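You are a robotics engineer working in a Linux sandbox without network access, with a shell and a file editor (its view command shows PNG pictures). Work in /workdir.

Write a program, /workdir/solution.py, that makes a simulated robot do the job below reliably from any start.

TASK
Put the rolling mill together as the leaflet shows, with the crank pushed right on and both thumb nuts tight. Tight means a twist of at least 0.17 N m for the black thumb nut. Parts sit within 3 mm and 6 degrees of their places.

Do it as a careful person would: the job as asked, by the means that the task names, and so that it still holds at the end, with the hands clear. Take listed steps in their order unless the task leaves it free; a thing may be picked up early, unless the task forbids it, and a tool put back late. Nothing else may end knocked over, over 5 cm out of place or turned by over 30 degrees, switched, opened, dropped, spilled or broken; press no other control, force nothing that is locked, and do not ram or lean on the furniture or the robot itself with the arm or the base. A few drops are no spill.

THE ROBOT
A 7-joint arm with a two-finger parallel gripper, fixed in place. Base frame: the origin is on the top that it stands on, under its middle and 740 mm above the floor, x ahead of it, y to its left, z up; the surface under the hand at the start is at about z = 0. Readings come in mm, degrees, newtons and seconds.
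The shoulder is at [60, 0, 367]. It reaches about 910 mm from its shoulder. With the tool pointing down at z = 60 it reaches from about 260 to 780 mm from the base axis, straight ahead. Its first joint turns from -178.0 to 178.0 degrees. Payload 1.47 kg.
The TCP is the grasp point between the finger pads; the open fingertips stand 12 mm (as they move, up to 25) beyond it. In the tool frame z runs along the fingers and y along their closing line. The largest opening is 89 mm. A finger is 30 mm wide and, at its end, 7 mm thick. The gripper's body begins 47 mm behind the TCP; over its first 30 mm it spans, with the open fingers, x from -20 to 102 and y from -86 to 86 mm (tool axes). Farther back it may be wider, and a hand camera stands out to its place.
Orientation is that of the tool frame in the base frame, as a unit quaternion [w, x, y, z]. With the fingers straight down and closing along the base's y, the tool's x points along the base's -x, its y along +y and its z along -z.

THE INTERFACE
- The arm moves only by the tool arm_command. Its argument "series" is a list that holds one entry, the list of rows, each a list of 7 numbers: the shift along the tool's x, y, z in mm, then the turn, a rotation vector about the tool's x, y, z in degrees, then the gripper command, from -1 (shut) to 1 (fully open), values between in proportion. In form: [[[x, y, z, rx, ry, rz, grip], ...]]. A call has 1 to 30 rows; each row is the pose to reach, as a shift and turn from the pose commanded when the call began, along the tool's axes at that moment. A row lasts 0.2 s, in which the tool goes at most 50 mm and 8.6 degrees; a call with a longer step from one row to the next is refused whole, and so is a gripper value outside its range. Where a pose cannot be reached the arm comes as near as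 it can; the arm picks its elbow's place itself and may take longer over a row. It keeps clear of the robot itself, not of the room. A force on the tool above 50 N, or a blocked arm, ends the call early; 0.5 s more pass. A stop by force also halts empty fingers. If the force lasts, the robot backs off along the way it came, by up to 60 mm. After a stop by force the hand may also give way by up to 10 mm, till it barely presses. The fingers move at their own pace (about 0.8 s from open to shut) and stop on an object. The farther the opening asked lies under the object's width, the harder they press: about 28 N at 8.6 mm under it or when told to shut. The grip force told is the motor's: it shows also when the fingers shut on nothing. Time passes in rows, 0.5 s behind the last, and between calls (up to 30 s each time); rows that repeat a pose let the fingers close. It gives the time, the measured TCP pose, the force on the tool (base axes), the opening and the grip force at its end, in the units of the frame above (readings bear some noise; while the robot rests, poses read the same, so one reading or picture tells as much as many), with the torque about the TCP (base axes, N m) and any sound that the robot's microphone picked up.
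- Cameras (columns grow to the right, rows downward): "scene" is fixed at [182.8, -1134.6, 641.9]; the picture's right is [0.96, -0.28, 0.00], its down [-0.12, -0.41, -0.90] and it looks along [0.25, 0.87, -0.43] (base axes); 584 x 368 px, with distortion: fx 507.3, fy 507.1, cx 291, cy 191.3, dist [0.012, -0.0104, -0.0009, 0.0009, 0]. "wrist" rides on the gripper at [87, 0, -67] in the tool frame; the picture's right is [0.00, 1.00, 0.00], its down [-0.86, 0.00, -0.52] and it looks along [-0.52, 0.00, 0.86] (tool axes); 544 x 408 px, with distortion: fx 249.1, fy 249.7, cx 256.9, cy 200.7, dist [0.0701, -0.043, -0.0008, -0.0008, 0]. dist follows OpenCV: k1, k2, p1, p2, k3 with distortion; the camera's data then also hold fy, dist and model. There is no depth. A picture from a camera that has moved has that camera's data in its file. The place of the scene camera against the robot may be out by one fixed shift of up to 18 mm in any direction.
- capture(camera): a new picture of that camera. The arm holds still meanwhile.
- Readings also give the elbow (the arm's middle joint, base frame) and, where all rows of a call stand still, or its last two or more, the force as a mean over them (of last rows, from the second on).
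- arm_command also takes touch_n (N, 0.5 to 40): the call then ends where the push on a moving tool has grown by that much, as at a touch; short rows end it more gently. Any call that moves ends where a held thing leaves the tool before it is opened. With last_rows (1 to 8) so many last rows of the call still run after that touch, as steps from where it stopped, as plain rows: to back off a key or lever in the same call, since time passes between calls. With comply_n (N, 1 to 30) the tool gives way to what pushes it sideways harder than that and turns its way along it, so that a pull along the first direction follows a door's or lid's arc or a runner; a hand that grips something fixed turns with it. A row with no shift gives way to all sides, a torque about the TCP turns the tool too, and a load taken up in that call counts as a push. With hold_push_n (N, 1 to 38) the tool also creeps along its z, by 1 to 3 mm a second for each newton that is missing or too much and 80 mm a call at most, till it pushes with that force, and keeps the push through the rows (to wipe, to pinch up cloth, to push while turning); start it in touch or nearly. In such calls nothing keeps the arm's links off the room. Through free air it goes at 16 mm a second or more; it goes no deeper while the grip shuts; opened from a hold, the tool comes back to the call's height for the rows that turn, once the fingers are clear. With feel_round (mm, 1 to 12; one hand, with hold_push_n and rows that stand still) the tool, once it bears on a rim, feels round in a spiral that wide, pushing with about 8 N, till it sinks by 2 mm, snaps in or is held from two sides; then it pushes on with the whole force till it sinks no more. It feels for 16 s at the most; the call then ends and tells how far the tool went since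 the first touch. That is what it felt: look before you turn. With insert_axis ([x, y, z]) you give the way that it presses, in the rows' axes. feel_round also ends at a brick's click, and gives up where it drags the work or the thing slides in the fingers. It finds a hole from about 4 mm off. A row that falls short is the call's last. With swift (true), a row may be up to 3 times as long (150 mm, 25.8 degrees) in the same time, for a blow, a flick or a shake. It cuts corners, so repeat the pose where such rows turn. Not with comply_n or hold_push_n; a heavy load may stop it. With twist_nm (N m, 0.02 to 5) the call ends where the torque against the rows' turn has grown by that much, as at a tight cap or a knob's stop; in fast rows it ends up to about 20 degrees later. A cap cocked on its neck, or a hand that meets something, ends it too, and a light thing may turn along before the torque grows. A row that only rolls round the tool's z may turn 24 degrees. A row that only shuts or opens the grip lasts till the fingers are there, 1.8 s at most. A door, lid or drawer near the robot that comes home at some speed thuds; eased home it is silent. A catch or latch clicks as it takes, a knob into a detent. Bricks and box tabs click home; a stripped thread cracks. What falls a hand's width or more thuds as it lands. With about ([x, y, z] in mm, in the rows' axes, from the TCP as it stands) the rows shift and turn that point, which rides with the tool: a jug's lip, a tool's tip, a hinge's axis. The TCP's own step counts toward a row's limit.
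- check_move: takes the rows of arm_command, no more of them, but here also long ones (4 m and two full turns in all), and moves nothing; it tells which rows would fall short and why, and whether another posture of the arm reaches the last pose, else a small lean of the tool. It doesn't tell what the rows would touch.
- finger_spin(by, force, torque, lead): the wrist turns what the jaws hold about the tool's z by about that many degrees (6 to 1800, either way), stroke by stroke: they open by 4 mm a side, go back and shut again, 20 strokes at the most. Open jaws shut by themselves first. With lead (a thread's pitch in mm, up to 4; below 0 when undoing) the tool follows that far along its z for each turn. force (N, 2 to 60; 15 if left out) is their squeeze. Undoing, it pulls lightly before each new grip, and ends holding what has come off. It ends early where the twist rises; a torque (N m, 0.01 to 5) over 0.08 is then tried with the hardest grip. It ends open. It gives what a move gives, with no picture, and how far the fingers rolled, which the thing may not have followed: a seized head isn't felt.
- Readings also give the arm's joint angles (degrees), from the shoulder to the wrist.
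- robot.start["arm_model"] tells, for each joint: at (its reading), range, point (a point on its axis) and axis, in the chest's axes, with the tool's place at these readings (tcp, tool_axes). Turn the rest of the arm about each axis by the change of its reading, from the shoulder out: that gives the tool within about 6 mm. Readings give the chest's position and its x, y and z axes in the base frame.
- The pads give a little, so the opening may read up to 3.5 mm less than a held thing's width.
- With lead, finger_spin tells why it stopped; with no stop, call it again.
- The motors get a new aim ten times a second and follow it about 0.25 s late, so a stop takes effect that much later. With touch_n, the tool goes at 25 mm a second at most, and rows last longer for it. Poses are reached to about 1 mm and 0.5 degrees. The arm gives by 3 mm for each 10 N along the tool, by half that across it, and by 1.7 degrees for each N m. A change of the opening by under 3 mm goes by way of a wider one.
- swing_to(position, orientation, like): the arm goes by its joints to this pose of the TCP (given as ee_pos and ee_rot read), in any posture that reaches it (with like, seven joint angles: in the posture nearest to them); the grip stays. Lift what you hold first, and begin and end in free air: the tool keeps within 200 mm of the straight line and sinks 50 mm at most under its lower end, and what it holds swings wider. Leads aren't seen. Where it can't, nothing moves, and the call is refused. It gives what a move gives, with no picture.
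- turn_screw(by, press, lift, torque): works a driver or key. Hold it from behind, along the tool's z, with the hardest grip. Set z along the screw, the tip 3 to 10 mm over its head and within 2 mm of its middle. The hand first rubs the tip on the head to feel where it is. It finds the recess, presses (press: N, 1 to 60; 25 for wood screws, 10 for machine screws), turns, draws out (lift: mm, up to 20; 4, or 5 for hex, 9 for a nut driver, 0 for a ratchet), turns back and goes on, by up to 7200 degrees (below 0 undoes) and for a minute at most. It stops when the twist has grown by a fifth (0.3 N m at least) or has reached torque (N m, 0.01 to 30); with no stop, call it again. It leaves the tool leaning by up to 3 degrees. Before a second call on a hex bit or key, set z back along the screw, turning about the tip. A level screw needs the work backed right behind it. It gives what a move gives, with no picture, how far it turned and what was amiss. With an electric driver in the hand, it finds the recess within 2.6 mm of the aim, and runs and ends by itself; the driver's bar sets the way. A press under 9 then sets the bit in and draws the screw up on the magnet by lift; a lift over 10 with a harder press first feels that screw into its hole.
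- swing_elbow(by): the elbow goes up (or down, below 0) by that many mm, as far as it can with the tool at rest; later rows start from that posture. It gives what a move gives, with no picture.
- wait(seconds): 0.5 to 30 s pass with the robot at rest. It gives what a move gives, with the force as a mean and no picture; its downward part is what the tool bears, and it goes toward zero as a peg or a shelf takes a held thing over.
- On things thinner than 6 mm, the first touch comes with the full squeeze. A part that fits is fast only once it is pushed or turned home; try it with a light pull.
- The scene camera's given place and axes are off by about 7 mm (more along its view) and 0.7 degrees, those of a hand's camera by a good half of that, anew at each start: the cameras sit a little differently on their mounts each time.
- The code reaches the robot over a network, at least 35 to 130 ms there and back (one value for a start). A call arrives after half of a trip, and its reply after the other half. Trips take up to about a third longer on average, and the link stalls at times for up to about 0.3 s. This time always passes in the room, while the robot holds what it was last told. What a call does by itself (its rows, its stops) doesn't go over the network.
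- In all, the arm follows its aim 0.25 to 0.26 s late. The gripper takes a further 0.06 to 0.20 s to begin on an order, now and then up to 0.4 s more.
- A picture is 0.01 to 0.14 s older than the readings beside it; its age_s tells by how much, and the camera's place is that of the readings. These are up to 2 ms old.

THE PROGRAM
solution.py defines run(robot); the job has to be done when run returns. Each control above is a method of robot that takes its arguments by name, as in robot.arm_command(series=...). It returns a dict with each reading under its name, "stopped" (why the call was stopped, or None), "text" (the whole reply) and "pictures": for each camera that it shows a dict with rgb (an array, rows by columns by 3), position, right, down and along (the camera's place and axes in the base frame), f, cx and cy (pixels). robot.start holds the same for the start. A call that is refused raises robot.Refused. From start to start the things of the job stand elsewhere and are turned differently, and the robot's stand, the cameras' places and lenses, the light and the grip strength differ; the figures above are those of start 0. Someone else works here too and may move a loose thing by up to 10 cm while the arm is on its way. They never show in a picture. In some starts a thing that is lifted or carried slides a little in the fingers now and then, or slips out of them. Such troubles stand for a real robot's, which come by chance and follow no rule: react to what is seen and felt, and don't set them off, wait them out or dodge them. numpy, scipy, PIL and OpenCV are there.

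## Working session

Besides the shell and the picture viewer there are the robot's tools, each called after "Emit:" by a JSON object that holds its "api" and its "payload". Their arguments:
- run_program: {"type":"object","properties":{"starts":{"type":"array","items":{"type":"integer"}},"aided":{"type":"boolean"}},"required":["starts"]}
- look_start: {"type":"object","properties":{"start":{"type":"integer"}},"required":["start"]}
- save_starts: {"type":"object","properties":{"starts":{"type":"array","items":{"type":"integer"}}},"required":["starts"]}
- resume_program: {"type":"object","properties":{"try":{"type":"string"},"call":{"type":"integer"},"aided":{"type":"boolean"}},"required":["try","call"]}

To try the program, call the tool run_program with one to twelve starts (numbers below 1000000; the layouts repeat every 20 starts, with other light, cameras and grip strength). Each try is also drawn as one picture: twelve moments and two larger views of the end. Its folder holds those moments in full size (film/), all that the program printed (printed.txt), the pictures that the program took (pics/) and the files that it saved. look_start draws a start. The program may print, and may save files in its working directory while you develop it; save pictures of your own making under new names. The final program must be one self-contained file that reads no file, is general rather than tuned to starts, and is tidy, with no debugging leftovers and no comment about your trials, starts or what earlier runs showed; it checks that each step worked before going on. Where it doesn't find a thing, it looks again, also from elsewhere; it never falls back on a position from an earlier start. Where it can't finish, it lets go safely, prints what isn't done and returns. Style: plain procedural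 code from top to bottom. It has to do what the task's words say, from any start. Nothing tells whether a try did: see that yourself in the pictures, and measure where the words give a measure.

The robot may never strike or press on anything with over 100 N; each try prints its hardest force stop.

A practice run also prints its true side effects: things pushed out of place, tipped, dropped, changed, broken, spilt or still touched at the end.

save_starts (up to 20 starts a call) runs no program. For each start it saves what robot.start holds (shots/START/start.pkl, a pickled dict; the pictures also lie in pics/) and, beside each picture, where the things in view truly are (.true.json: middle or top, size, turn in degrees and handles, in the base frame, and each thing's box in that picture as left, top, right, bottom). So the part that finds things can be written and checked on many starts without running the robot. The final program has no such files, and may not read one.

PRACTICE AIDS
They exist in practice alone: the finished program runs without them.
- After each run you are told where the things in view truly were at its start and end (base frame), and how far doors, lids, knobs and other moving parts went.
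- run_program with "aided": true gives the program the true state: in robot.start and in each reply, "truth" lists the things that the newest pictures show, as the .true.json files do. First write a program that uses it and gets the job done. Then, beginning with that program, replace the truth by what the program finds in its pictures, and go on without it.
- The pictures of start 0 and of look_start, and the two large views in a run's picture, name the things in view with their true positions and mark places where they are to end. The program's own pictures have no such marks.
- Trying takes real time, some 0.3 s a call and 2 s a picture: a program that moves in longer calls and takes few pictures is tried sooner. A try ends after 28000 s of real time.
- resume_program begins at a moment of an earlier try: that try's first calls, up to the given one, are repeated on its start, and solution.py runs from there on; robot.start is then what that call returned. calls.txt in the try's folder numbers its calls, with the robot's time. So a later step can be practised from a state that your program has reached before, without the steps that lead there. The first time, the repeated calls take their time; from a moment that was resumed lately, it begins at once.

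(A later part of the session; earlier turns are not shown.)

Emit:
{"api": "run_program", "payload": {"starts": [168,169,170,171,172,173,174,175]}}

```text
start 168: the program ran to its end; ended at 1122 s after 515 calls; force stops 0; side effects: none; picture: runs/045_start168/film.png
truly, at the start (base frame, mm): rolling mill frame middle [408.0, 129.0, 74.0], turned -154.0 degrees; bronze bearing block middle [318.0, -208.0, 24.0], turned 144.0 degrees; bronze bearing block middle [355.0, -174.0, 24.0], turned -47.0 degrees; bronze bearing block middle [415.0, -220.0, 16.0], turned -124.0 degrees; bronze bearing block middle [249.0, -180.0, 24.0], turned 46.0 degrees; long shaft roller middle [219.0, -30.0, 28.0], turned 45.0 degrees; steel pressure block middle [466.0, -144.0, 11.0], turned -104.0 degrees; grooved roller middle [255.0, -86.0, 28.0], turned 45.0 degrees; steel pressure block middle [250.0, -253.0, 14.0], turned -127.0 degrees; yellow gear guard middle [591.0, 87.0, 54.0], turned -139.0 degrees; mill top plate middle [523.0, -33.0, 12.0], turned -91.0 degrees; brass adjusting gear middle [622.0, 182.0, 21.0], turned 45.0 degrees; brass adjusting gear middle [681.0, 243.0, 21.0], turned 45.0 degrees; red adjusting handle middle [801.0, 260.0, 34.0], turned -117.0 degrees; rolling mill crank middle [746.0, 353.0, 37.0], turned -17.0 degrees; black thumb nut middle [736.0, 94.0, 8.0], turned 169.0 degrees
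truly, at the end (base frame, mm): rolling mill frame middle [408.0, 129.0, 74.0], turned -154.0 degrees; bronze bearing block middle [431.0, 140.0, 97.0], turned -154.0 degrees; bronze bearing block middle [431.0, 140.0, 66.0], turned 26.0 degrees; long shaft roller middle [388.0, 119.0, 66.0], turned -154.0 degrees; grooved roller middle [401.0, 126.0, 97.0], turned -154.0 degrees; steel pressure block middle [430.0, 139.0, 118.0], turned -154.0 degrees; yellow gear guard middle [451.0, 149.0, 66.0], turned -155.0 degrees; mill top plate middle [394.0, 122.0, 138.0], turned 26.0 degrees; brass adjusting gear middle [431.0, 139.0, 141.0], turned -49.0 degrees; brass adjusting gear middle [637.0, 229.0, 13.0], turned 45.0 degrees; red adjusting handle middle [799.0, 259.0, 34.0], turned -117.0 degrees; rolling mill crank middle [745.0, 352.0, 37.0], turned -17.0 degrees; black thumb nut middle [376.0, 69.0, 143.0], turned 126.0 degrees; black thumb nut middle [413.0, 176.0, 143.0], turned -3.0 degrees
gear: it slipped in the fingers or out of them
gear: it doesn't sit in the fingers as it did
Not done: gear, handle, crank (the gear couldn't be fitted)

start 169: the program ran to its end; ended at 939 s after 408 calls; force stops 0; side effects: none; picture: runs/045_start169/film.png
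truly, at the start (base frame, mm): rolling mill frame middle [467.0, 97.0, 74.0], turned -94.0 degrees; bronze bearing block middle [428.0, -273.0, 16.0], turned 62.0 degrees; bronze bearing block middle [219.0, -249.0, 20.0], turned -67.0 degrees; bronze bearing block middle [564.0, -72.0, 16.0], turned -125.0 degrees; bronze bearing block middle [304.0, -322.0, 22.0], turned -102.0 degrees; long shaft roller middle [254.0, -66.0, 28.0], turned 45.0 degrees; steel pressure block middle [386.0, -148.0, 14.0], turned 45.0 degrees; grooved roller middle [290.0, -122.0, 28.0], turned 45.0 degrees; steel pressure block middle [366.0, -25.0, 14.0], turned 16.0 degrees; yellow gear guard middle [473.0, -132.0, 62.0], turned 118.0 degrees; mill top plate middle [684.0, 361.0, 20.0], turned 169.0 degrees; brass adjusting gear middle [661.0, 145.0, 21.0], turned 45.0 degrees; brass adjusting gear middle [721.0, 205.0, 21.0], turned 45.0 degrees; red adjusting handle middle [583.0, 5.0, 26.0], turned -161.0 degrees; rolling mill crank middle [758.0, 272.0, 37.0], turned -153.0 degrees; black thumb nut middle [837.0, 121.0, 8.0], turned -105.0 degrees
truly, at the end (base frame, mm): rolling mill frame middle [467.0, 97.0, 74.0], turned -94.0 degrees; bronze bearing block middle [469.0, 122.0, 66.0], turned 86.0 degrees; bronze bearing block middle [469.0, 122.0, 97.0], turned -94.0 degrees; bronze bearing block middle [463.0, 43.0, 66.0], turned -94.0 degrees; bronze bearing block middle [463.0, 43.0, 97.0], turned -94.0 degrees; long shaft roller middle [465.0, 74.0, 66.0], turned -95.0 degrees; grooved roller middle [467.0, 89.0, 97.0], turned -94.0 degrees; steel pressure block middle [463.0, 42.0, 118.0], turned 86.0 degrees; yellow gear guard middle [470.0, 145.0, 66.0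], turned -95.0 degrees; mill top plate middle [466.0, 82.0, 138.0], turned -94.0 degrees; brass adjusting gear middle [469.0, 122.0, 141.0], turned 56.0 degrees; brass adjusting gear middle [462.0, 42.0, 141.0], turned 56.0 degrees; red adjusting handle middle [465.0, 82.0, 162.0], turned -94.0 degrees; rolling mill crank middle [460.0, 7.0, 47.0], turned -94.0 degrees; black thumb nut middle [429.0, 125.0, 143.0], turned -60.0 degrees; black thumb nut middle [503.0, 40.0, 143.0], turned 18.0 degrees

start 170: the program ran to its end; ended at 1890 s after 800 calls; force stops 0; side effects: none; picture: runs/045_start170/film.png
truly, at the start (base frame, mm): rolling mill frame middle [442.0, 138.0, 74.0], turned -142.0 degrees; bronze bearing block middle [445.0, -178.0, 19.0], turned 175.0 degrees; bronze bearing block middle [268.0, 80.0, 24.0], turned -22.0 degrees; bronze bearing block middle [610.0, 70.0, 16.0], turned -131.0 degrees; bronze bearing block middle [508.0, 54.0, 16.0], turned 151.0 degrees; long shaft roller middle [219.0, -30.0, 28.0], turned 45.0 degrees; steel pressure block middle [325.0, 4.0, 14.0], turned -3.0 degrees; grooved roller middle [255.0, -86.0, 28.0], turned 45.0 degrees; steel pressure block middle [444.0, -15.0, 6.0], turned -179.0 degrees; yellow gear guard middle [254.0, -254.0, 62.0], turned -56.0 degrees; mill top plate middle [562.0, 287.0, 28.0], turned 43.0 degrees; brass adjusting gear middle [620.0, 191.0, 21.0], turned 43.0 degrees; brass adjusting gear middle [682.0, 249.0, 21.0], turned 43.0 degrees; red adjusting handle middle [763.0, 320.0, 34.0], turned 75.0 degrees; rolling mill crank middle [665.0, 363.0, 37.0], turned 171.0 degrees; black thumb nut middle [674.0, 67.0, 12.0], turned -142.0 degrees
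truly, at the end (base frame, mm): rolling mill frame middle [442.0, 138.0, 74.0], turned -142.0 degrees; bronze bearing block middle [399.0, 104.0, 97.0], turned -142.0 degrees; bronze bearing block middle [399.0, 104.0, 66.0], turned 38.0 degrees; bronze bearing block middle [463.0, 154.0, 66.0], turned -142.0 degrees; bronze bearing block middle [462.0, 153.0, 97.0], turned -142.0 degrees; long shaft roller middle [424.0, 124.0, 66.0], turned -142.0 degrees; steel pressure block middle [399.0, 104.0, 118.0], turned -142.0 degrees; grooved roller middle [436.0, 133.0, 97.0], turned -142.0 degrees; steel pressure block middle [461.0, 153.0, 118.0], turned -142.0 degrees; yellow gear guard middle [480.0, 167.0, 66.0], turned -142.0 degrees; mill top plate middle [431.0, 129.0, 138.0], turned 38.0 degrees; brass adjusting gear middle [463.0, 153.0, 141.0], turned 24.0 degrees; brass adjusting gear middle [401.0, 104.0, 141.0], turned 8.0 degrees; red adjusting handle middle [432.0, 129.0, 162.0], turned -141.0 degrees; rolling mill crank middle [630.0, 105.0, 26.0], turned 18.0 degrees; black thumb nut middle [437.0, 185.0, 143.0], turned -86.0 degrees
bearing: the grasp missed
bearing: it has turned in the fingers
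crank: it slipped in the fingers or out of them
crank: the grasp missed
crank: the fingers met something
crank: the fingers met something
crank: the fingers met something
crank: it slipped in the fingers or out of them
crank: the fingers met something
crank: the fingers met something
crank: the fingers met something
crank: the fingers met something
crank: the fingers met something
crank: the fingers met something
crank: the fingers met something
crank: the fingers met something
crank: the fingers met something
crank: the fingers met something
crank: the fingers met something
crank: the fingers met something
crank: the fingers met something
crank: the fingers met something
crank: the fingers met something
crank: the fingers met something
crank: the fingers met something
crank: the fingers met something
crank: the fingers met something
crank: the fingers met something
crank: the fingers met something
crank: the fingers met something
crank: the fingers met something
crank: the fingers met something
Not done: crank (the crank couldn't be fitted)

start 171: the program ran to its end; ended at 968 s after 419 calls; force stops 0; side effects: none; picture: runs/045_start171/film.png
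truly, at the start (base frame, mm): rolling mill frame middle [482.0, 2.0, 74.0], turned 47.0 degrees; bronze bearing block middle [405.0, -129.0, 24.0], turned 103.0 degrees; bronze bearing block middle [453.0, -301.0, 20.0], turned -175.0 degrees; bronze bearing block middle [306.0, -397.0, 19.0], turned 88.0 degrees; bronze bearing block middle [294.0, -17.0, 20.0], turned -144.0 degrees; long shaft roller middle [264.0, -124.0, 28.0], turned 43.0 degrees; steel pressure block middle [601.0, -154.0, 6.0], turned -76.0 degrees; grooved roller middle [299.0, -181.0, 28.0], turned 43.0 degrees; steel pressure block middle [298.0, -285.0, 14.0], turned -70.0 degrees; yellow gear guard middle [386.0, 42.0, 54.0], turned -63.0 degrees; mill top plate middle [552.0, 164.0, 28.0], turned 24.0 degrees; brass adjusting gear middle [661.0, 74.0, 21.0], turned 45.0 degrees; brass adjusting gear middle [721.0, 134.0, 21.0], turned 45.0 degrees; red adjusting handle middle [776.0, 233.0, 34.0], turned 71.0 degrees; rolling mill crank middle [722.0, 301.0, 37.0], turned 86.0 degrees; black thumb nut middle [642.0, -53.0, 8.0], turned -141.0 degrees
truly, at the end (base frame, mm): rolling mill frame middle [482.0, 2.0, 74.0], turned 47.0 degrees; bronze bearing block middle [465.0, -16.0, 66.0], turned 47.0 degrees; bronze bearing block middle [520.0, 42.0, 66.0], turned -133.0 degrees; bronze bearing block middle [519.0, 43.0, 97.0], turned 47.0 degrees; bronze bearing block middle [464.0, -16.0, 97.0], turned -133.0 degrees; long shaft roller middle [498.0, 19.0, 66.0], turned 47.0 degrees; steel pressure block middle [465.0, -16.0, 118.0], turned -133.0 degrees; grooved roller middle [489.0, 10.0, 97.0], turned 47.0 degrees; steel pressure block middle [520.0, 42.0, 118.0],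 turned -134.0 degrees; yellow gear guard middle [448.0, -32.0, 66.0], turned 47.0 degrees; mill top plate middle [493.0, 14.0, 138.0], turned 47.0 degrees; brass adjusting gear middle [466.0, -15.0, 141.0], turned 32.0 degrees; brass adjusting gear middle [521.0, 43.0, 141.0], turned -13.0 degrees; red adjusting handle middle [493.0, 14.0, 162.0], turned 47.0 degrees; rolling mill crank middle [544.0, 69.0, 47.0], turned 47.0 degrees; black thumb nut middle [490.0, 70.0, 143.0], turned -162.0 degrees
bearing: it slipped in the fingers or out of them

start 172: the program ran to its end; ended at 1687 s after 574 calls; force stops 0; side effects: none; picture: runs/045_start172/film.png
truly, at the start (base frame, mm): rolling mill frame middle [256.0, 412.0, 74.0], turned 84.0 degrees; bronze bearing block middle [440.0, 142.0, 24.0], turned -5.0 degrees; bronze bearing block middle [489.0, 213.0, 20.0], turned 103.0 degrees; bronze bearing block middle [434.0, 323.0, 16.0], turned 11.0 degrees; bronze bearing block middle [201.0, 296.0, 16.0], turned -52.0 degrees; long shaft roller middle [226.0, 133.0, 28.0], turned 90.0 degrees; steel pressure block middle [376.0, 108.0, 14.0], turned 159.0 degrees; grooved roller middle [291.0, 119.0, 28.0], turned 90.0 degrees; steel pressure block middle [507.0, 24.0, 6.0], turned -11.0 degrees; yellow gear guard middle [368.0, -78.0, 54.0], turned 171.0 degrees; mill top plate middle [416.0, 478.0, 16.0], turned 86.0 degrees; brass adjusting gear middle [360.0, 575.0, 21.0], turned 88.0 degrees; brass adjusting gear middle [363.0, 660.0, 21.0], turned 88.0 degrees; red adjusting handle middle [483.0, 629.0, 26.0], turned -28.0 degrees; rolling mill crank middle [272.0, 788.0, 37.0], turned 84.0 degrees; black thumb nut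 middle [300.0, 541.0, 16.0], turned 72.0 degrees
truly, at the end (base frame, mm): rolling mill frame middle [256.0, 412.0, 74.0], turned 84.0 degrees; bronze bearing block middle [262.0, 467.0, 97.0], turned 84.0 degrees; bronze bearing block middle [262.0, 467.0, 66.0], turned 84.0 degrees; long shaft roller middle [259.0, 436.0, 66.0], turned 84.0 degrees; grooved roller middle [257.0, 422.0, 97.0], turned 84.0 degrees; steel pressure block middle [262.0, 467.0, 118.0], turned -96.0 degrees; yellow gear guard middle [251.0, 364.0, 66.0], turned 84.0 degrees; mill top plate middle [258.0, 427.0, 138.0], turned 84.0 degrees; brass adjusting gear middle [262.0, 467.0, 141.0], turned 69.0 degrees; brass adjusting gear middle [253.0, 387.0, 141.0], turned -142.0 degrees; red adjusting handle middle [258.0, 428.0, 162.0], turned -97.0 degrees; rolling mill crank middle [306.0, 814.0, 13.0], turned 102.0 degrees; black thumb nut middle [222.0, 471.0, 143.0], turned 116.0 degrees; black thumb nut middle [293.0, 382.0, 143.0], turned -78.0 degrees; rolling mill leaflet middle [14.0, 448.0, 133.0], turned 96.0 degrees; roller board middle [326.0, 125.0, 15.0], turned 90.0 degrees
crank: it slipped in the fingers or out of them
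crank: no way to grasp it
crank: no way to grasp it
crank: no way to grasp it
crank: no way to grasp it
crank: no way to grasp it
crank: no way to grasp it
crank: no way to grasp it
crank: no way to grasp it
crank: no way to grasp it
crank: no way to grasp it
crank: no way to grasp it
crank: no way to grasp it
crank: no way to grasp it
crank: no way to grasp it
crank: no way to grasp it
crank: no way to grasp it
crank: no way to grasp it
crank: no way to grasp it
crank: no way to grasp it
crank: no way to grasp it
crank: no way to grasp it
crank: no way to grasp it
crank: no way to grasp it
crank: no way to grasp it
crank: no way to grasp it
crank: no way to grasp it
crank: no way to grasp it
crank: no way to grasp it
crank: no way to grasp it
Not done: crank (the crank couldn't be fitted)

start 173: the program ran to its end; ended at 950 s after 384 calls; force stops 0; side effects: none; picture: runs/045_start173/film.png
truly, at the start (base frame, mm): rolling mill frame middle [481.0, 45.0, 74.0], turned 21.0 degrees; bronze bearing block middle [417.0, -83.0, 24.0], turned -21.0 degrees; bronze bearing block middle [446.0, -201.0, 24.0], turned 111.0 degrees; bronze bearing block middle [273.0, -326.0, 12.0], turned -118.0 degrees; bronze bearing block middle [400.0, -156.0, 24.0], turned 42.0 degrees; long shaft roller middle [280.0, -96.0, 28.0], turned 46.0 degrees; steel pressure block middle [499.0, -272.0, 6.0], turned 117.0 degrees; grooved roller middle [317.0, -152.0, 28.0], turned 46.0 degrees; steel pressure block middle [667.0, -33.0, 6.0], turned -117.0 degrees; yellow gear guard middle [565.0, -72.0, 54.0], turned -68.0 degrees; mill top plate middle [662.0, 354.0, 19.0], turned 148.0 degrees; brass adjusting gear middle [697.0, 110.0, 21.0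], turned 45.0 degrees; brass adjusting gear middle [757.0, 170.0, 21.0], turned 45.0 degrees; red adjusting handle middle [626.0, 149.0, 42.0], turned -21.0 degrees; rolling mill crank middle [773.0, 242.0, 37.0], turned 138.0 degrees; black thumb nut middle [694.0, -92.0, 8.0], turned 111.0 degrees
truly, at the end (base frame, mm): rolling mill frame middle [481.0, 44.0, 74.0], turned 21.0 degrees; bronze bearing block middle [532.0, 64.0, 66.0], turned 21.0 degrees; bronze bearing block middle [532.0, 64.0, 97.0], turned -159.0 degrees; long shaft roller middle [501.0, 53.0, 66.0], turned 21.0 degrees; steel pressure block middle [532.0, 64.0, 118.0], turned 21.0 degrees; grooved roller middle [491.0, 48.0, 97.0], turned 21.0 degrees; yellow gear guard middle [437.0, 28.0, 66.0], turned 21.0 degrees; mill top plate middle [496.0, 50.0, 138.0], turned -159.0 degrees; brass adjusting gear middle [459.0, 36.0, 141.0], turned 6.0 degrees; brass adjusting gear middle [534.0, 64.0, 141.0], turned 6.0 degrees; red adjusting handle middle [496.0, 51.0, 162.0], turned 20.0 degrees; rolling mill crank middle [567.0, 76.0, 47.0], turned 20.0 degrees; black thumb nut middle [519.0, 101.0, 143.0], turned 93.0 degrees; black thumb nut middle [472.0, -2.0, 143.0], turned -97.0 degrees; rolling mill leaflet middle [370.0, 256.0, 133.0], turned 46.0 degrees; roller board middle [345.0, -171.0, 15.0], turned 46.0 degrees

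start 174: the program ran to its end; ended at 1063 s after 455 calls; force stops 0; side effects: none; picture: runs/045_start174/film.png
truly, at the start (base frame, mm): rolling mill frame middle [254.0, 395.0, 74.0], turned -154.0 degrees; bronze bearing block middle [433.0, -59.0, 12.0], turned 114.0 degrees; bronze bearing block middle [321.0, 249.0, 21.0], turned -155.0 degrees; bronze bearing block middle [432.0, 395.0, 16.0], turned 106.0 degrees; bronze bearing block middle [501.0, 107.0, 16.0], turned 104.0 degrees; long shaft roller middle [218.0, 121.0, 28.0], turned 88.0 degrees; steel pressure block middle [384.0, 300.0, 6.0], turned 104.0 degrees; grooved roller middle [283.0, 104.0, 28.0], turned 88.0 degrees; steel pressure block middle [453.0, 470.0, 6.0], turned 14.0 degrees; yellow gear guard middle [375.0, 127.0, 62.0], turned -174.0 degrees; mill top plate middle [247.0, 587.0, 28.0], turned 117.0 degrees; brass adjusting gear middle [365.0, 570.0, 21.0], turned 90.0 degrees; brass adjusting gear middle [365.0, 655.0, 21.0], turned 90.0 degrees; red adjusting handle middle [140.0, 646.0, 26.0], turned 86.0 degrees; rolling mill crank middle [216.0, 735.0, 37.0], turned 120.0 degrees; black thumb nut middle [488.0, 541.0, 8.0], turned 101.0 degrees
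truly, at the end (base frame, mm): rolling mill frame middle [312.0, 394.0, 74.0], turned -122.0 degrees; steel pressure block middle [324.0, 415.0, 118.0], turned -122.0 degrees; yellow gear guard middle [337.0, 435.0, 66.0], turned -122.0 degrees; mill top plate middle [304.0, 382.0, 138.0], turned 58.0 degrees; brass adjusting gear middle [283.0, 349.0, 141.0], turned 44.0 degrees; brass adjusting gear middle [326.0, 417.0, 141.0], turned 29.0 degrees; red adjusting handle middle [304.0, 383.0, 162.0], turned 58.0 degrees; black thumb nut middle [291.0, 436.0, 143.0], turned 138.0 degrees; black thumb nut middle [317.0, 326.0, 143.0], turned 68.0 degrees; rolling mill leaflet middle [72.0, 371.0, 137.0], turned 102.0 degrees; roller board middle [317.0, 109.0, 15.0], turned 88.0 degrees

start 175: the program ran to its end; ended at 1188 s after 506 calls; force stops 0; side effects: none; picture: runs/045_start175/film.png
truly, at the start (base frame, mm): rolling mill frame middle [475.0, 105.0, 74.0], turned -67.0 degrees; bronze bearing block middle [459.0, -51.0, 16.0], turned 14.0 degrees; bronze bearing block middle [235.0, -276.0, 21.0], turned -67.0 degrees; bronze bearing block middle [197.0, -202.0, 24.0], turned 111.0 degrees; bronze bearing block middle [607.0, 49.0, 16.0], turned -63.0 degrees; long shaft roller middle [239.0, -70.0, 28.0], turned 45.0 degrees; steel pressure block middle [307.0, -338.0, 13.0], turned 139.0 degrees; grooved roller middle [275.0, -126.0, 28.0], turned 45.0 degrees; steel pressure block middle [349.0, 54.0, 6.0], turned 105.0 degrees; yellow gear guard middle [557.0, -128.0, 54.0], turned -41.0 degrees; mill top plate middle [651.0, 309.0, 27.0], turned -69.0 degrees; brass adjusting gear middle [689.0, 153.0, 21.0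], turned 51.0 degrees; brass adjusting gear middle [743.0, 219.0, 21.0], turned 51.0 degrees; red adjusting handle middle [752.0, 26.0, 26.0], turned -74.0 degrees; rolling mill crank middle [792.0, 292.0, 37.0], turned 24.0 degrees; black thumb nut middle [782.0, 88.0, 10.0], turned -120.0 degrees
truly, at the end (base frame, mm): rolling mill frame middle [474.0, 105.0, 74.0], turned -67.0 degrees; bronze bearing block middle [496.0, 55.0, 66.0], turned 113.0 degrees; bronze bearing block middle [496.0, 54.0, 97.0], turned -67.0 degrees; bronze bearing block middle [465.0, 128.0, 97.0], turned 113.0 degrees; bronze bearing block middle [465.0, 128.0, 66.0], turned -67.0 degrees; long shaft roller middle [484.0, 84.0, 66.0], turned -67.0 degrees; steel pressure block middle [496.0, 54.0, 118.0], turned -67.0 degrees; grooved roller middle [479.0, 96.0, 97.0], turned -67.0 degrees; steel pressure block middle [465.0, 128.0, 118.0], turned 113.0 degrees; mill top plate middle [481.0, 91.0, 138.0], turned 113.0 degrees; brass adjusting gear middle [466.0, 128.0, 141.0], turned 84.0 degrees; brass adjusting gear middle [498.0, 54.0, 141.0], turned 83.0 degrees; red adjusting handle middle [481.0, 90.0, 162.0], turned -67.0 degrees; rolling mill crank middle [511.0, 21.0, 47.0], turned -67.0 degrees; black thumb nut middle [428.0, 112.0, 143.0], turned -66.0 degrees; black thumb nut middle [533.0, 70.0, 143.0], turned -50.0 degrees
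pressure block: it doesn't lie as it seemed to
nut: it has turned in the fingers
```

```bash
cd /workdir; sed -n '/^def make_room/,/^def plan_stopover/p' src/i_job.py | sed -n 12,80p; sed -n '/^def plan_stopover/,/^def plan_aside/p' src/i_job.py; grep -n "^def balk" -A14 src/*.py; grep -n "^def mistrust" -A8 src/*.py; cat my/show.py; grep -n "def dev_begin" -A32 my/devhooks.py
```

```text
        set_fingers(0)
        log("  frame grasp", now["gap"], now["force"], np.round(differ(holds[0]["pose"], holds[1]["pose"])), now["robot"].calls)  #dev
        if abs(now["gap"] - holds[0]["width"]) < 4:
            straight(holds[1]["pose"] @ inverse(holds[1]["grip"]), pace=3, touch_n=40)
            move_mill(now["tool"] @ holds[0]["grip"] @ inverse(frame["pose"]))
        log("  frame slid", now["gap"], now["force"], now["stopped"])  #dev
        note("slid", snap())  #dev
        now["retreat"] = [now["aim"] @ shift(z=-back) for back in (10, 22, 40, STAND_OFF)]
        set_fingers(holds[0]["opening"])
    raise Trouble("there is no room for the crank")


def locate(step):
    """A loose part for a step, with its pose well known; None if there is none to be found."""
    kind, arcs, leads = step["kind"], ARCS * 2, []
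    for _ in range(30):
        loose = [thing for thing in loose_things() if thing["kind"] == kind]
        part = max(loose, key=lambda part: (bool(part.get("handled")), part["sure"], part["merit"]), default=None)
        if part and part["sure"]:
            return part
        if part:
            if not examine(part) and part["merit"] > 0.45:
                hunt(kind, centre_of(part))
        elif leads:
            things.append(leads.pop(0))
        elif arcs:
            leads = leads_for(kind, sweep(*arcs.pop(0)))
            log("  leads", kind, [(round(float(t["merit"]), 2), centre_of(t).round().tolist(), round(angle_between(t["pose"][:3, 2], Z))) for t in leads])  #dev


def short_of(kind, rest, pose):
    """Attitudes from which a part that now lies in a pose settles into a rest: that one, and some on the way there."""
    up = min((like[2, :3] for like in like_poses(kind, pose)), key=lambda up: angle_between(up, rest[2, :3]) - up[0])
    return [rest @ turn(unit(np.cross(up, rest[2, :3])) * angle) for angle in (0, 10, 20)[:1 if kind in TOP_HEAVY else 3]]


def way_up(part):
    """The shifts that take a loose part clear of its place: straight up, or out from under the robot's stand or the leaflet."""
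    def rooms(way, others):
        return clearance(part["kind"], [shift(*shifted) @ part["pose"] for shifted in way], others)

    overhangs = [known("stand"), dict(known("easel"), kind="leaflet")]
    if rooms([Z * 30, Z * 60, Z * 90], overhangs).min() > 12:
        return LIFT
    others = overhangs + [thing for thing in besides(part) if thing["kind"] != "easel"]
    outs = [carry(turn(Z * heading), X * 45) for heading in range(0, 360, 20)]
    ways = [[first, Z * 21 + out, Z * 60 + out] for out in outs for first in (Z * 20, Z * 6 + out / 3)]
    return max(ways, key=lambda way: rooms([way[0] / 2, *way], others) @ (4, 4, 2, 1))


def plan_stopover(part, lying, attitude, goals, dearest=np.inf):
def plan_stopover(part, lying, attitude, goals, dearest=np.inf):
    """A plan to lay a part on a free spot so that a second grasp takes it on to one of the goals; or None."""
    aside = set_downs(part, resting_poses(part, [attitude]))
    for _ in range(12):
        second = choose_grasp(aside, goals)
        if not second or second[0]["cost"] > dearest:
            break
        first = choose_grasp(lying, set_downs(part, like_poses(part["kind"], second[0]["pose"]), lying["choice"]))
        if first:
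            return part, first[0], [first[1]["pose"]]
        aside["costs"][:, second[0]["column"]] = aside["guesses"][:, second[0]["column"]] = np.inf


def plan_aside(part, lift):
src/e_arm.py:11:def balk(tool, why):
src/e_arm.py-12-    """Give a move up, and mark the tool's pose as one to shun."""
src/e_arm.py-13-    awkward.append(tool)
src/e_arm.py-14-    raise Trouble(why)
src/e_arm.py-15-
src/e_arm.py-16-
src/e_arm.py-17-def shunned(tools):
src/e_arm.py-18-    """A cost for tool poses like those that have given trouble."""
src/e_arm.py-19-    costs = np.zeros(tools.shape[:-2])
src/e_arm.py-20-    for tool in awkward:
src/e_arm.py-21-        near = np.linalg.norm(tools[..., :3, 3] - tool[:3, 3], axis=-1) < STAND_OFF + 25
src/e_arm.py-22-        costs += 4 * (near & (np.sum(tools[..., :3, :3] * tool[:3, :3], (-2, -1)) > 2.85))
src/e_arm.py-23-    return costs
src/e_arm.py-24-
src/e_arm.py-25-
src/d_find.py:140:def mistrust(thing):
src/d_find.py-141-    return min(0.24, 0.08 * sum(alike(thing, doubted) for doubted in doubts)) + 0.03 * max(0, sunk(thing) - 3)
src/d_find.py-142-
src/d_find.py-143-
src/d_find.py-144-def judge(kind, pose, pictures, screens):
src/d_find.py-145-    """A thing refined from a first guess, with how well the pictures bear it out."""
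src/d_find.py-146-    pose = refine(kind, pose, pictures, screens=screens)
src/d_find.py-147-    edges, paint = agreement(kind, pose, pictures, screens), paint_share(kind, pose, pictures, screens)
src/d_find.py-148-    if kind == "long roller":
import sys,cv2,numpy as np,glob
d=sys.argv[1]; ids=sys.argv[2].split(','); cols=int(sys.argv[3]) if len(sys.argv)>3 else 3; sc=float(sys.argv[4]) if len(sys.argv)>4 else 0.75
ims=[]
for i in ids:
    f=glob.glob(f'{d}/pics/{int(i):03d}_wrist.png')
    if not f: print('no',i); continue
    im=cv2.imread(f[0]); im=cv2.resize(im,None,fx=sc,fy=sc,interpolation=cv2.INTER_AREA); cv2.putText(im,i,(5,18),0,0.6,(0,255,255),2); ims.append(im)
while len(ims)%cols: ims.append(ims[0]*0)
cv2.imwrite('my/t.png',np.vstack([np.hstack(ims[i:i+cols]) for i in range(0,len(ims),cols)]))
86:def dev_begin(robot):
87-    if os.path.exists("/workdir/my/resume.txt"):
88-        state = pickle.load(open(open("/workdir/my/resume.txt").read().strip(), "rb"))
89-        now.update(state["now"], robot=Counted(robot, state["calls"]), mishaps=(Trouble, robot.Refused, ValueError))
90-        things[:] = state["things"]
91-        reading(robot.start)
92-        now.setdefault("retreat", []); known("frame").setdefault("seated", True); known("frame").setdefault("sure", True)
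93-        for t in things: t.setdefault("sure", False)
94-        doubts[:] = state.get("doubts", []); awkward[:] = state.get("awkward", []); now.setdefault("thuds", 0)
95-        now["aim"] = now["tool"]
96-        return state["tag"]
97-    begin(Counted(robot, 0))
98-    now["clock"] = 0
```

View /workdir/runs/045_start168/film.png

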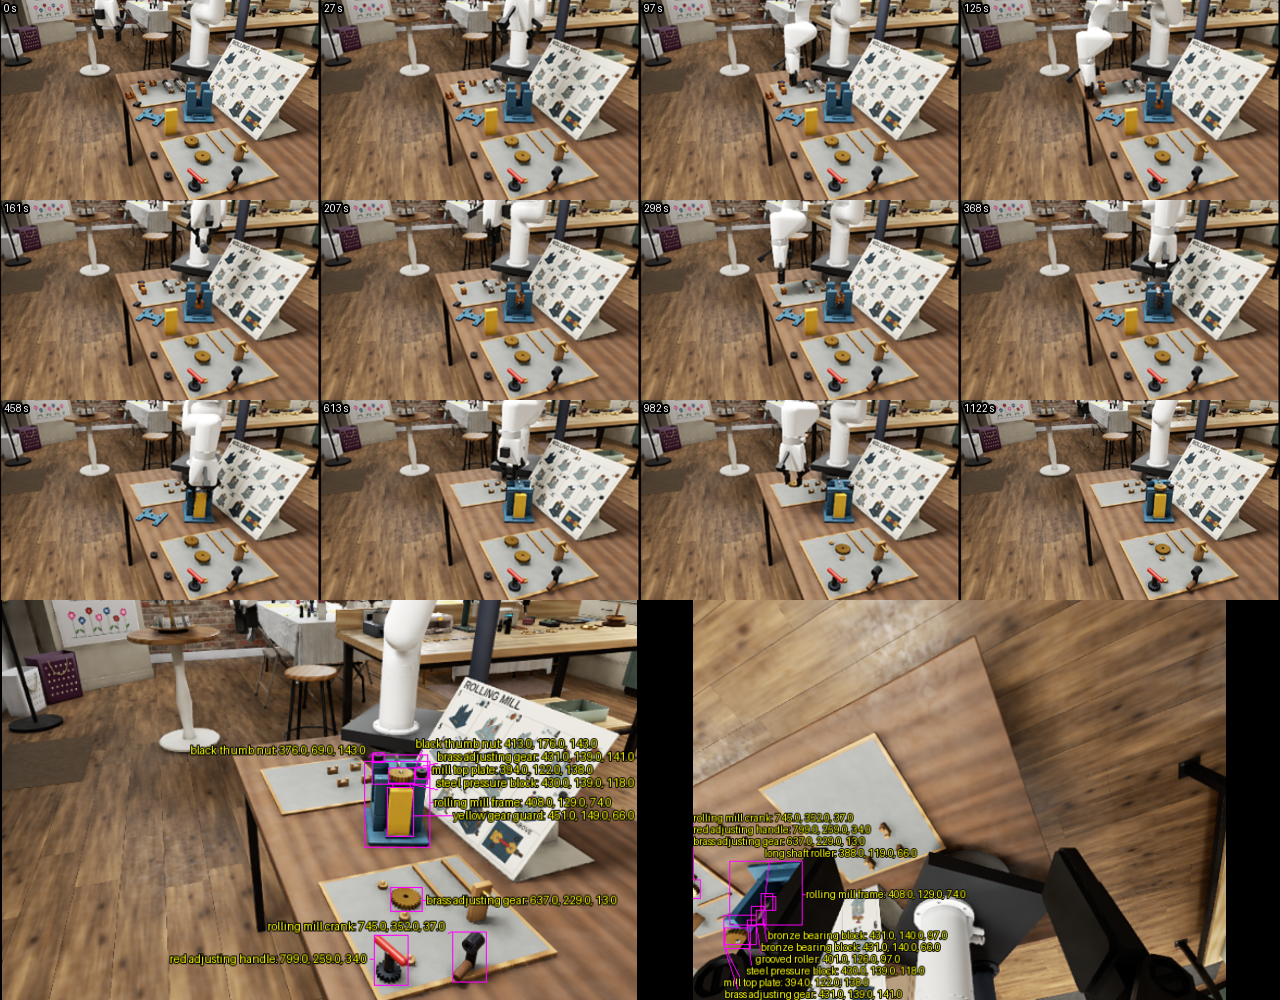

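```bash
cd /workdir; awk '$2>925 && $4=="capture"{printf "%s(%d) ",$1,$2}' runs/045_start168/calls.txt; echo; ls runs/045_start168/pics | grep wrist.png | tail -42 | cut -c1-3 | tr '\n' ' '; python3 my/show.py runs/045_start168 $(ls runs/045_start168/pics | grep wrist.png | tail -36 | cut -c1-3 | paste -sd,) 6 0.42; sed -n '/^def alike/,$p' src/d_find.py; sed -n '/^def look_at/,$p' src/f_look.py
```

```text
384(933) 386(935) 388(938) 391(946) 394(953) 396(955) 399(963) 403(970) 408(976) 412(982) 419(994) 421(996) 424(1001) 428(1008) 433(1016) 438(1023) 440(1027) 442(1029) 444(1031) 446(1032) 448(1034) 450(1036) 452(1038) 455(1048) 457(1050) 459(1052) 461(1053) 463(1055) 465(1056) 467(1057) 469(1059) 471(1060) 473(1062) 475(1063) 478(1075) 480(1077) 482(1079) 484(1081) 486(1083) 488(1084) 490(1086) 493(1097) 495(1098) 497(1099) 499(1101) 501(1103) 503(1104) 505(1105) 507(1107) 509(1109) 511(1110) 513(1111) 
465 467 470 474 479 484 486 488 490 492 495 497 499 502 504 506 508 510 512 514 516 518 520 522 525 527 529 531 533 535 537 541 543 545 547 549 551 553 555 557 559 561 def alike(a, b):
    """Whether two guesses are much the same."""
    return a["kind"] == b["kind"] and np.linalg.norm(centre_of(a) - centre_of(b)) < 15 and abs(a["pose"][2, 2] - b["pose"][2, 2]) < 0.5


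def mistrust(thing):
    return min(0.24, 0.08 * sum(alike(thing, doubted) for doubted in doubts)) + 0.03 * max(0, sunk(thing) - 3)


def judge(kind, pose, pictures, screens):
    """A thing refined from a first guess, with how well the pictures bear it out."""
    pose = refine(kind, pose, pictures, screens=screens)
    edges, paint = agreement(kind, pose, pictures, screens), paint_share(kind, pose, pictures, screens)
    if kind == "long roller":
        edges *= min(1, 0.5 + 2 * agreement("long shaft", pose, pictures, screens))
    thing = dict(kind=kind, pose=pose, merit=edges * min(1, 0.4 + 1.5 * paint), views=pictures, sure=False)
    thing.update(edges=edges, paint=paint)  #dev
    thing["merit"] -= mistrust(thing)
    return thing


FLIPS = [turn(180 * axis) for axis in (X, Y, Z)]
NUDGES = [turn(6 * a * axis) @ shift(*3 * a * np.roll(axis, 1)) for axis in (X, Y, Z) for a in BOTH]


def settle(guess, rivals, screens):
    """Of a guess, its rivals, its look-alikes and the poses near them, the one that explains most of the pictures."""
    kind, views, pose = guess["kind"], guess["views"], guess["pose"]
    middle = shift(*MODELS[kind]["middle"])

    def changed(change):
        return refine(kind, pose @ middle @ change @ inverse(middle), views, spreads=(4, 2.5, 1.5, 1), screens=screens)

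    def worth(pose):
        return proof(kind, pose, views, screens, 0.35 + mistrust(dict(kind=kind, pose=pose)))

    pose = max([pose, *rivals, *map(changed, NUDGES)], key=worth)
    if kind not in ("pressure block", "gear"):
        pose = max([pose, *map(changed, FLIPS)], key=worth)
    pose = max([pose, *map(changed, NUDGES)], key=worth)
    if kind == "guard" and pose[2, 0] < -0.9:
        pose = max([pose, changed(FLIPS[0])], key=lambda pose: worth(pose) + 0.3 * yellow_within(kind, pose, views))
    return judge(kind, pose, views, screens)


def overlap(thing, others):
    """Whether a thing would stick in one of the others. The easel is hollow, so what is plainly seen may reach into it."""
    points = carry(thing["pose"], MODELS[thing["kind"]]["skin"])
    near = [o for o in others if np.linalg.norm(centre_of(o) - centre_of(thing)) < MODELS[o["kind"]]["radius"] + MODELS[thing["kind"]]["radius"]
            and (o["kind"] != "easel" or thing.get("merit", 0) < 0.5)]
    deep = 6.5 if thing["kind"] == "crank" else 4.5
    return any(max(inside(o, points).max(), inside(thing, carry(o["pose"], MODELS[o["kind"]]["skin"])).max()) > deep
               or np.linalg.norm(centre_of(o) - centre_of(thing)) < 15 for o in near)


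def leanings(kind):
    """The ways a part may lie, also with one side up on a tray's edge or against something."""
    model, rests = MODELS[kind], []
    for rest in model["rests"]:
        upright = abs(rest[2, 2]) > 0.999
        sides = range(0, max(1, model["period"]) if upright else 360, 60 if upright else 90)
        rests += [rest] + [turn(carry(turn(Z * side), X * 18)) @ rest for side in sides]
    return rests


def find_parts(pictures, wanted, middle, reach, closely=0, hints=()):
    """Look round a place for parts of the wanted kinds, besides the known things; the likeliest come first.
    Closely is the number of patches to try in all ways of leaning, in place of a quick look at many."""
    screens = [t for t in fixed_things() if "tray" not in t["kind"]]
    spots, guesses = paint_spots(pictures, middle, reach, screens), []
    for kind in wanted:
        model = MODELS[kind]
        taken = screens + [t for t in things if t["kind"] in WANTED]
        free = [place for _, place in spots[model["paint"]] if all(inside(t, place) < (0 if closely else -4) for t in taken)]
        free = sorted(free[:2 * closely], key=lambda place: np.linalg.norm(place - middle))[:closely] or free[:{"dark": 16, "bronze": 9}.get(model["paint"], 4)]
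        starts = [*hints] + [tray["pose"] @ berth for tray in things for k, berth in BERTHS.get(tray["kind"], ()) if k == kind]
        rests, span, pitch = (leanings(kind), model["radius"] / 2, 2.25) if closely else (model["rests"], 18, 3)
        span, pitch = (9, pitch) if model["radius"] < 30 else (span, max(pitch, span / 10))
        for place in free:
            views = best_views(pictures, place, 4, screens)
            found = views and search(kind, place, views, rests, floors_for(kind, place), span, pitch)
            guesses += [judge(kind, pose, pictures if closely else views, screens) for score, pose in found[:6 if closely else 2] if score > 0.1]
        for pose in starts:
            views = pictures if closely else best_views(pictures, centre_of(dict(kind=kind, pose=pose)), 4, screens)
            guesses.append(judge(kind, pose, views, screens))
    chosen = []
    for guess in sorted(guesses, key=merit_of, reverse=True):
        if guess["merit"] > 0.25 and not overlap(guess, things + chosen):
            rivals = [other["pose"] for other in guesses
                      if other["kind"] == guess["kind"] and other["merit"] > guess["merit"] - 0.2 and overlap(other, [guess])]
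            often = sum(other["kind"] == guess["kind"] for other in chosen) > WANTED[guess["kind"]]
            settled = guess if often else settle(guess, rivals, screens)
            chosen.append(guess if overlap(settled, things + chosen) else settled)
    return sorted(chosen, key=merit_of, reverse=True)


def leads_for(kind, pictures):
    """Where a missing part may lie: its likeliest fits, and the clearest patches of its paint that nothing explains."""
    solid, middle = [t for t in things if "tray" not in t["kind"]], centre_of(known("frame"))
    leads = find_parts(pictures, [kind], middle, 620)[:2]
    for strength, place in paint_spots(pictures, middle, 620, solid)[MODELS[kind]["paint"]]:
        tried = [t for t in doubts if t["kind"] == kind and t["merit"] < 0.45]
        fresh = all(np.linalg.norm(centre_of(t) - place) > 50 for t in leads + tried) and all(inside(t, place) < -12 for t in solid)
        if strength > 0.3 and place[2] < 60 and fresh:
            leads.append(dict(kind=kind, pose=shift(*place - MODELS[kind]["middle"]), merit=min(0.44, 0.6 * strength), sure=False))
    return sorted(leads, key=merit_of, reverse=True)[:4]
def look_at(target, distance, earlier=(), apart=70):
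    """Take a picture of a place from near by, from another side than the earlier pictures."""
    outward, screens = azimuth_of(target), [t for t in things if np.linalg.norm(centre_of(t) - target) > 12]
    around = target + 14 * np.vstack([np.eye(3), -np.eye(3)[:2]])
    poses, costs = [], []
    for bearing, slant, far in itertools.product(range(-150, 151, 30), (31.1, 47, -28), (1, 1.35)):
        lens = shift(*target) @ turn(Z * (outward + bearing)) @ turn(Y * (180 + slant)) @ turn(Z * -90) @ shift(z=-distance * far)
        sides = [angle_between((eye_of(p) - target)[:2], (lens[:3, 3] - target)[:2]) for p in earlier]
        poses.append(lens @ inverse(LENS_ON_TOOL))
        costs.append(differ(poses[-1], now["aim"])[1] / 40 + 6 * (far - 1) + {31.1: 0, 47: 1.5, -28: 2}[slant]
                     + max(0, apart - min(sides, default=apart)) / 8 + 2 * screened(around, lens[:3, 3], screens).sum())
    joints, reached = postures(poses)
    reached &= np.abs(joints[:, 0] - now["ahead"]) < 92
    costs = np.array(costs) + np.abs(joints[:, 6] - now["joints"][6]) / 100 + shunned(np.array(poses))
    costs += np.maximum(np.abs(joints[:, 3] - 100) - 50, 0) / 5
    gap = now["gap"] if now["held"] else FULL_OPENING
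    for k in np.flatnonzero(reached)[np.argsort(costs[reached])]:
        if room(poses[k][None], joints[k][None], gap, things, now["held"])[0] > 18:
            travel(poses[k], joints[k], None if now["held"] else gap)
            return snap()
    raise Trouble("no free view")


def views_of(place, count, distance, apart):
    """Pictures of a place from several sides."""
    views = []
    for _ in range(count):
        views.append(look_at(place, distance, views, apart))
    return views
```

View /workdir/my/t.png

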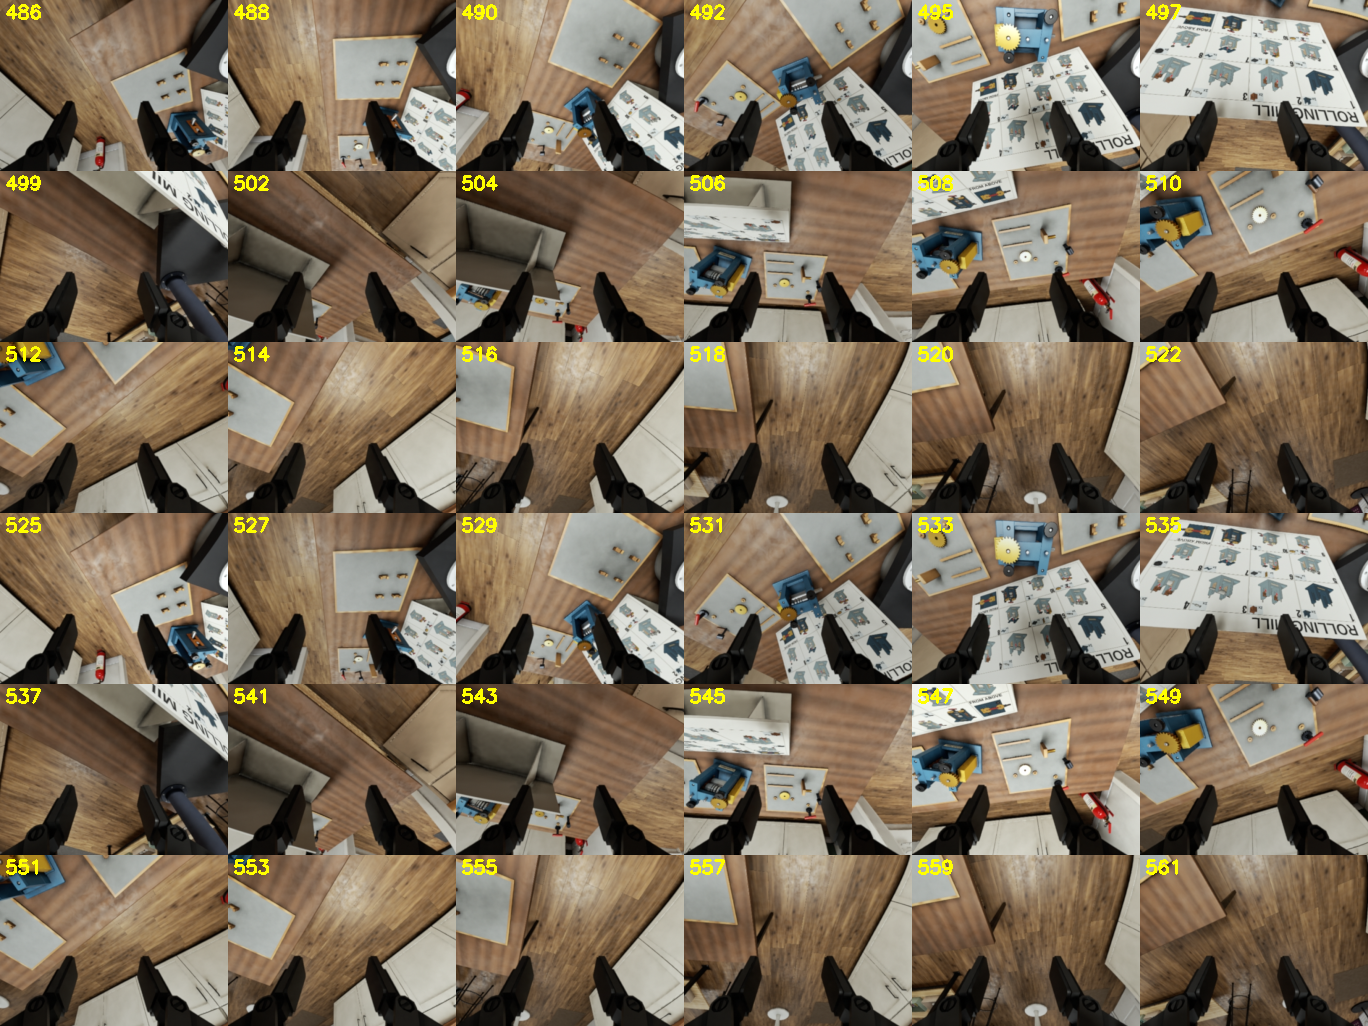

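```bash
cd /workdir; awk '$2>880 && $2<1030{printf "%s(%d)%s ",$1,$2,substr($4,1,1)}' runs/045_start168/calls.txt; echo; python3 my/show.py runs/045_start168 $(ls runs/045_start168/pics | grep wrist.png | tail -56 | head -20 | cut -c1-3 | paste -sd,) 5 0.48; sed -n '1,45p;112,134p' src/d_find.py
```

```text
354(884)f 355(885)a 356(886)a 357(887)a 358(890)s 359(892)s 360(892)c 361(894)a 362(896)s 363(897)a 364(897)c 365(900)s 366(900)c 367(903)s 368(903)c 369(906)s 370(906)c 371(912)a 372(915)s 373(915)c 374(916)a 375(920)a 376(922)a 377(922)c 378(923)a 379(926)a 380(928)s 381(930)a 382(932)a 383(933)s 384(933)c 385(935)s 386(935)c 387(938)s 388(938)c 389(942)s 390(945)s 391(946)c 392(952)s 393(953)a 394(953)c 395(955)s 396(955)c 397(961)a 398(963)s 399(963)c 400(964)a 401(968)a 402(969)a 403(970)c 404(971)a 405(973)a 406(975)s 407(975)a 408(976)c 409(979)a 410(981)s 411(982)a 412(982)c 413(985)a 414(988)a 415(989)a 416(991)a 417(992)a 418(993)s 419(994)c 420(996)s 421(996)c 422(1000)a 423(1001)s 424(1001)c 425(1002)a 426(1006)a 427(1008)a 428(1008)c 429(1009)a 430(1012)a 431(1015)s 432(1016)a 433(1016)c 434(1017)a 435(1020)a 436(1022)a 437(1023)a 438(1023)c 439(1027)s 440(1027)c 441(1029)s 442(1029)c 


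# ----------------------------------------------------------------- finding

WANTED = {"plate": 1, "guard": 1, "gear": 2, "handle": 1, "long roller": 1, "grooved roller": 1, "crank": 1,
          "bearing": 4, "pressure block": 2, "nut": 2}
BERTHS = {"roller tray": [(kind, shift(0, y, 28) @ turn(Z * yaw)) for kind in ("long roller", "grooved roller") for y in (34, 99) for yaw in (0, 180)],
          "gear tray": [("gear", shift(x, -40, 16)) for x in (-85, 0)]}
doubts = []


def known(kind):
    return next(thing for thing in things if thing["kind"] == kind)


def lacking(kind):
    return sum(thing["kind"] == kind for thing in things) < WANTED[kind]


def merit_of(thing):
    return thing["merit"]


def inside(thing, points):
    return depth_in(MODELS[thing["kind"]]["solids"], carry(inverse(thing["pose"]), points))


def fixed_things():
    return [thing for thing in things if thing["kind"] not in WANTED or thing.get("seated")]


def loose_things():
    return [thing for thing in things if thing["kind"] in WANTED and not thing.get("seated")]


def floors_for(kind, place):
    """The heights at which a part may rest near a place: on the table, a tray or the mill."""
    heights, margin = {0, 8, 12} if "roller" in kind else {0, 8}, 40 if kind == "plate" else 15
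    for thing in fixed_things():
        here = carry(inverse(thing["pose"]), place)[:2]
        heights |= {round(thing["pose"][2, 3] + solid["high"][2]) for solid in MODELS[thing["kind"]]["solids"]
                    if np.all((here > solid["low"][:2] - margin) & (here < solid["high"][:2] + margin))}
    return np.array(sorted(heights))


        peaks = np.argwhere((best == ndimage.maximum_filter(best, int(4 * width + 3))) & (best > 0.05))
        spots[paint] = [(best[i, j], layers[strength[:, i, j].argmax()][0][i, j])
                        for i, j in sorted(peaks.tolist(), key=lambda peak: -best[tuple(peak)]) if in_reach[i, j]]
    return spots


def paint_share(kind, pose, pictures, screens):
    model = MODELS[kind]
    points, values = carry(pose, model["core"]), [[0]]
    for picture in pictures:
        pixels = project(picture, points)
        seen = in_view(picture, pixels) & ~screened(points, eye_of(picture), screens)
        values.append(sample(paints(picture), pixels, cv2.INTER_NEAREST)[seen, PAINTS.index(model["paint"])] / 255)
    return np.concatenate(values).mean()


def sunk(thing):
    """How deep a thing would stick in the table or a tray."""
    corners = carry(thing["pose"], MODELS[thing["kind"]]["corners"])
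    floors = [8 * (inside(tray, corners * (1, 1, 0) + 4 * Z) > 2) for tray in things if "tray" in tray["kind"]]
    return max((floor - corners[:, 2]).max() for floor in [0, *floors])
```

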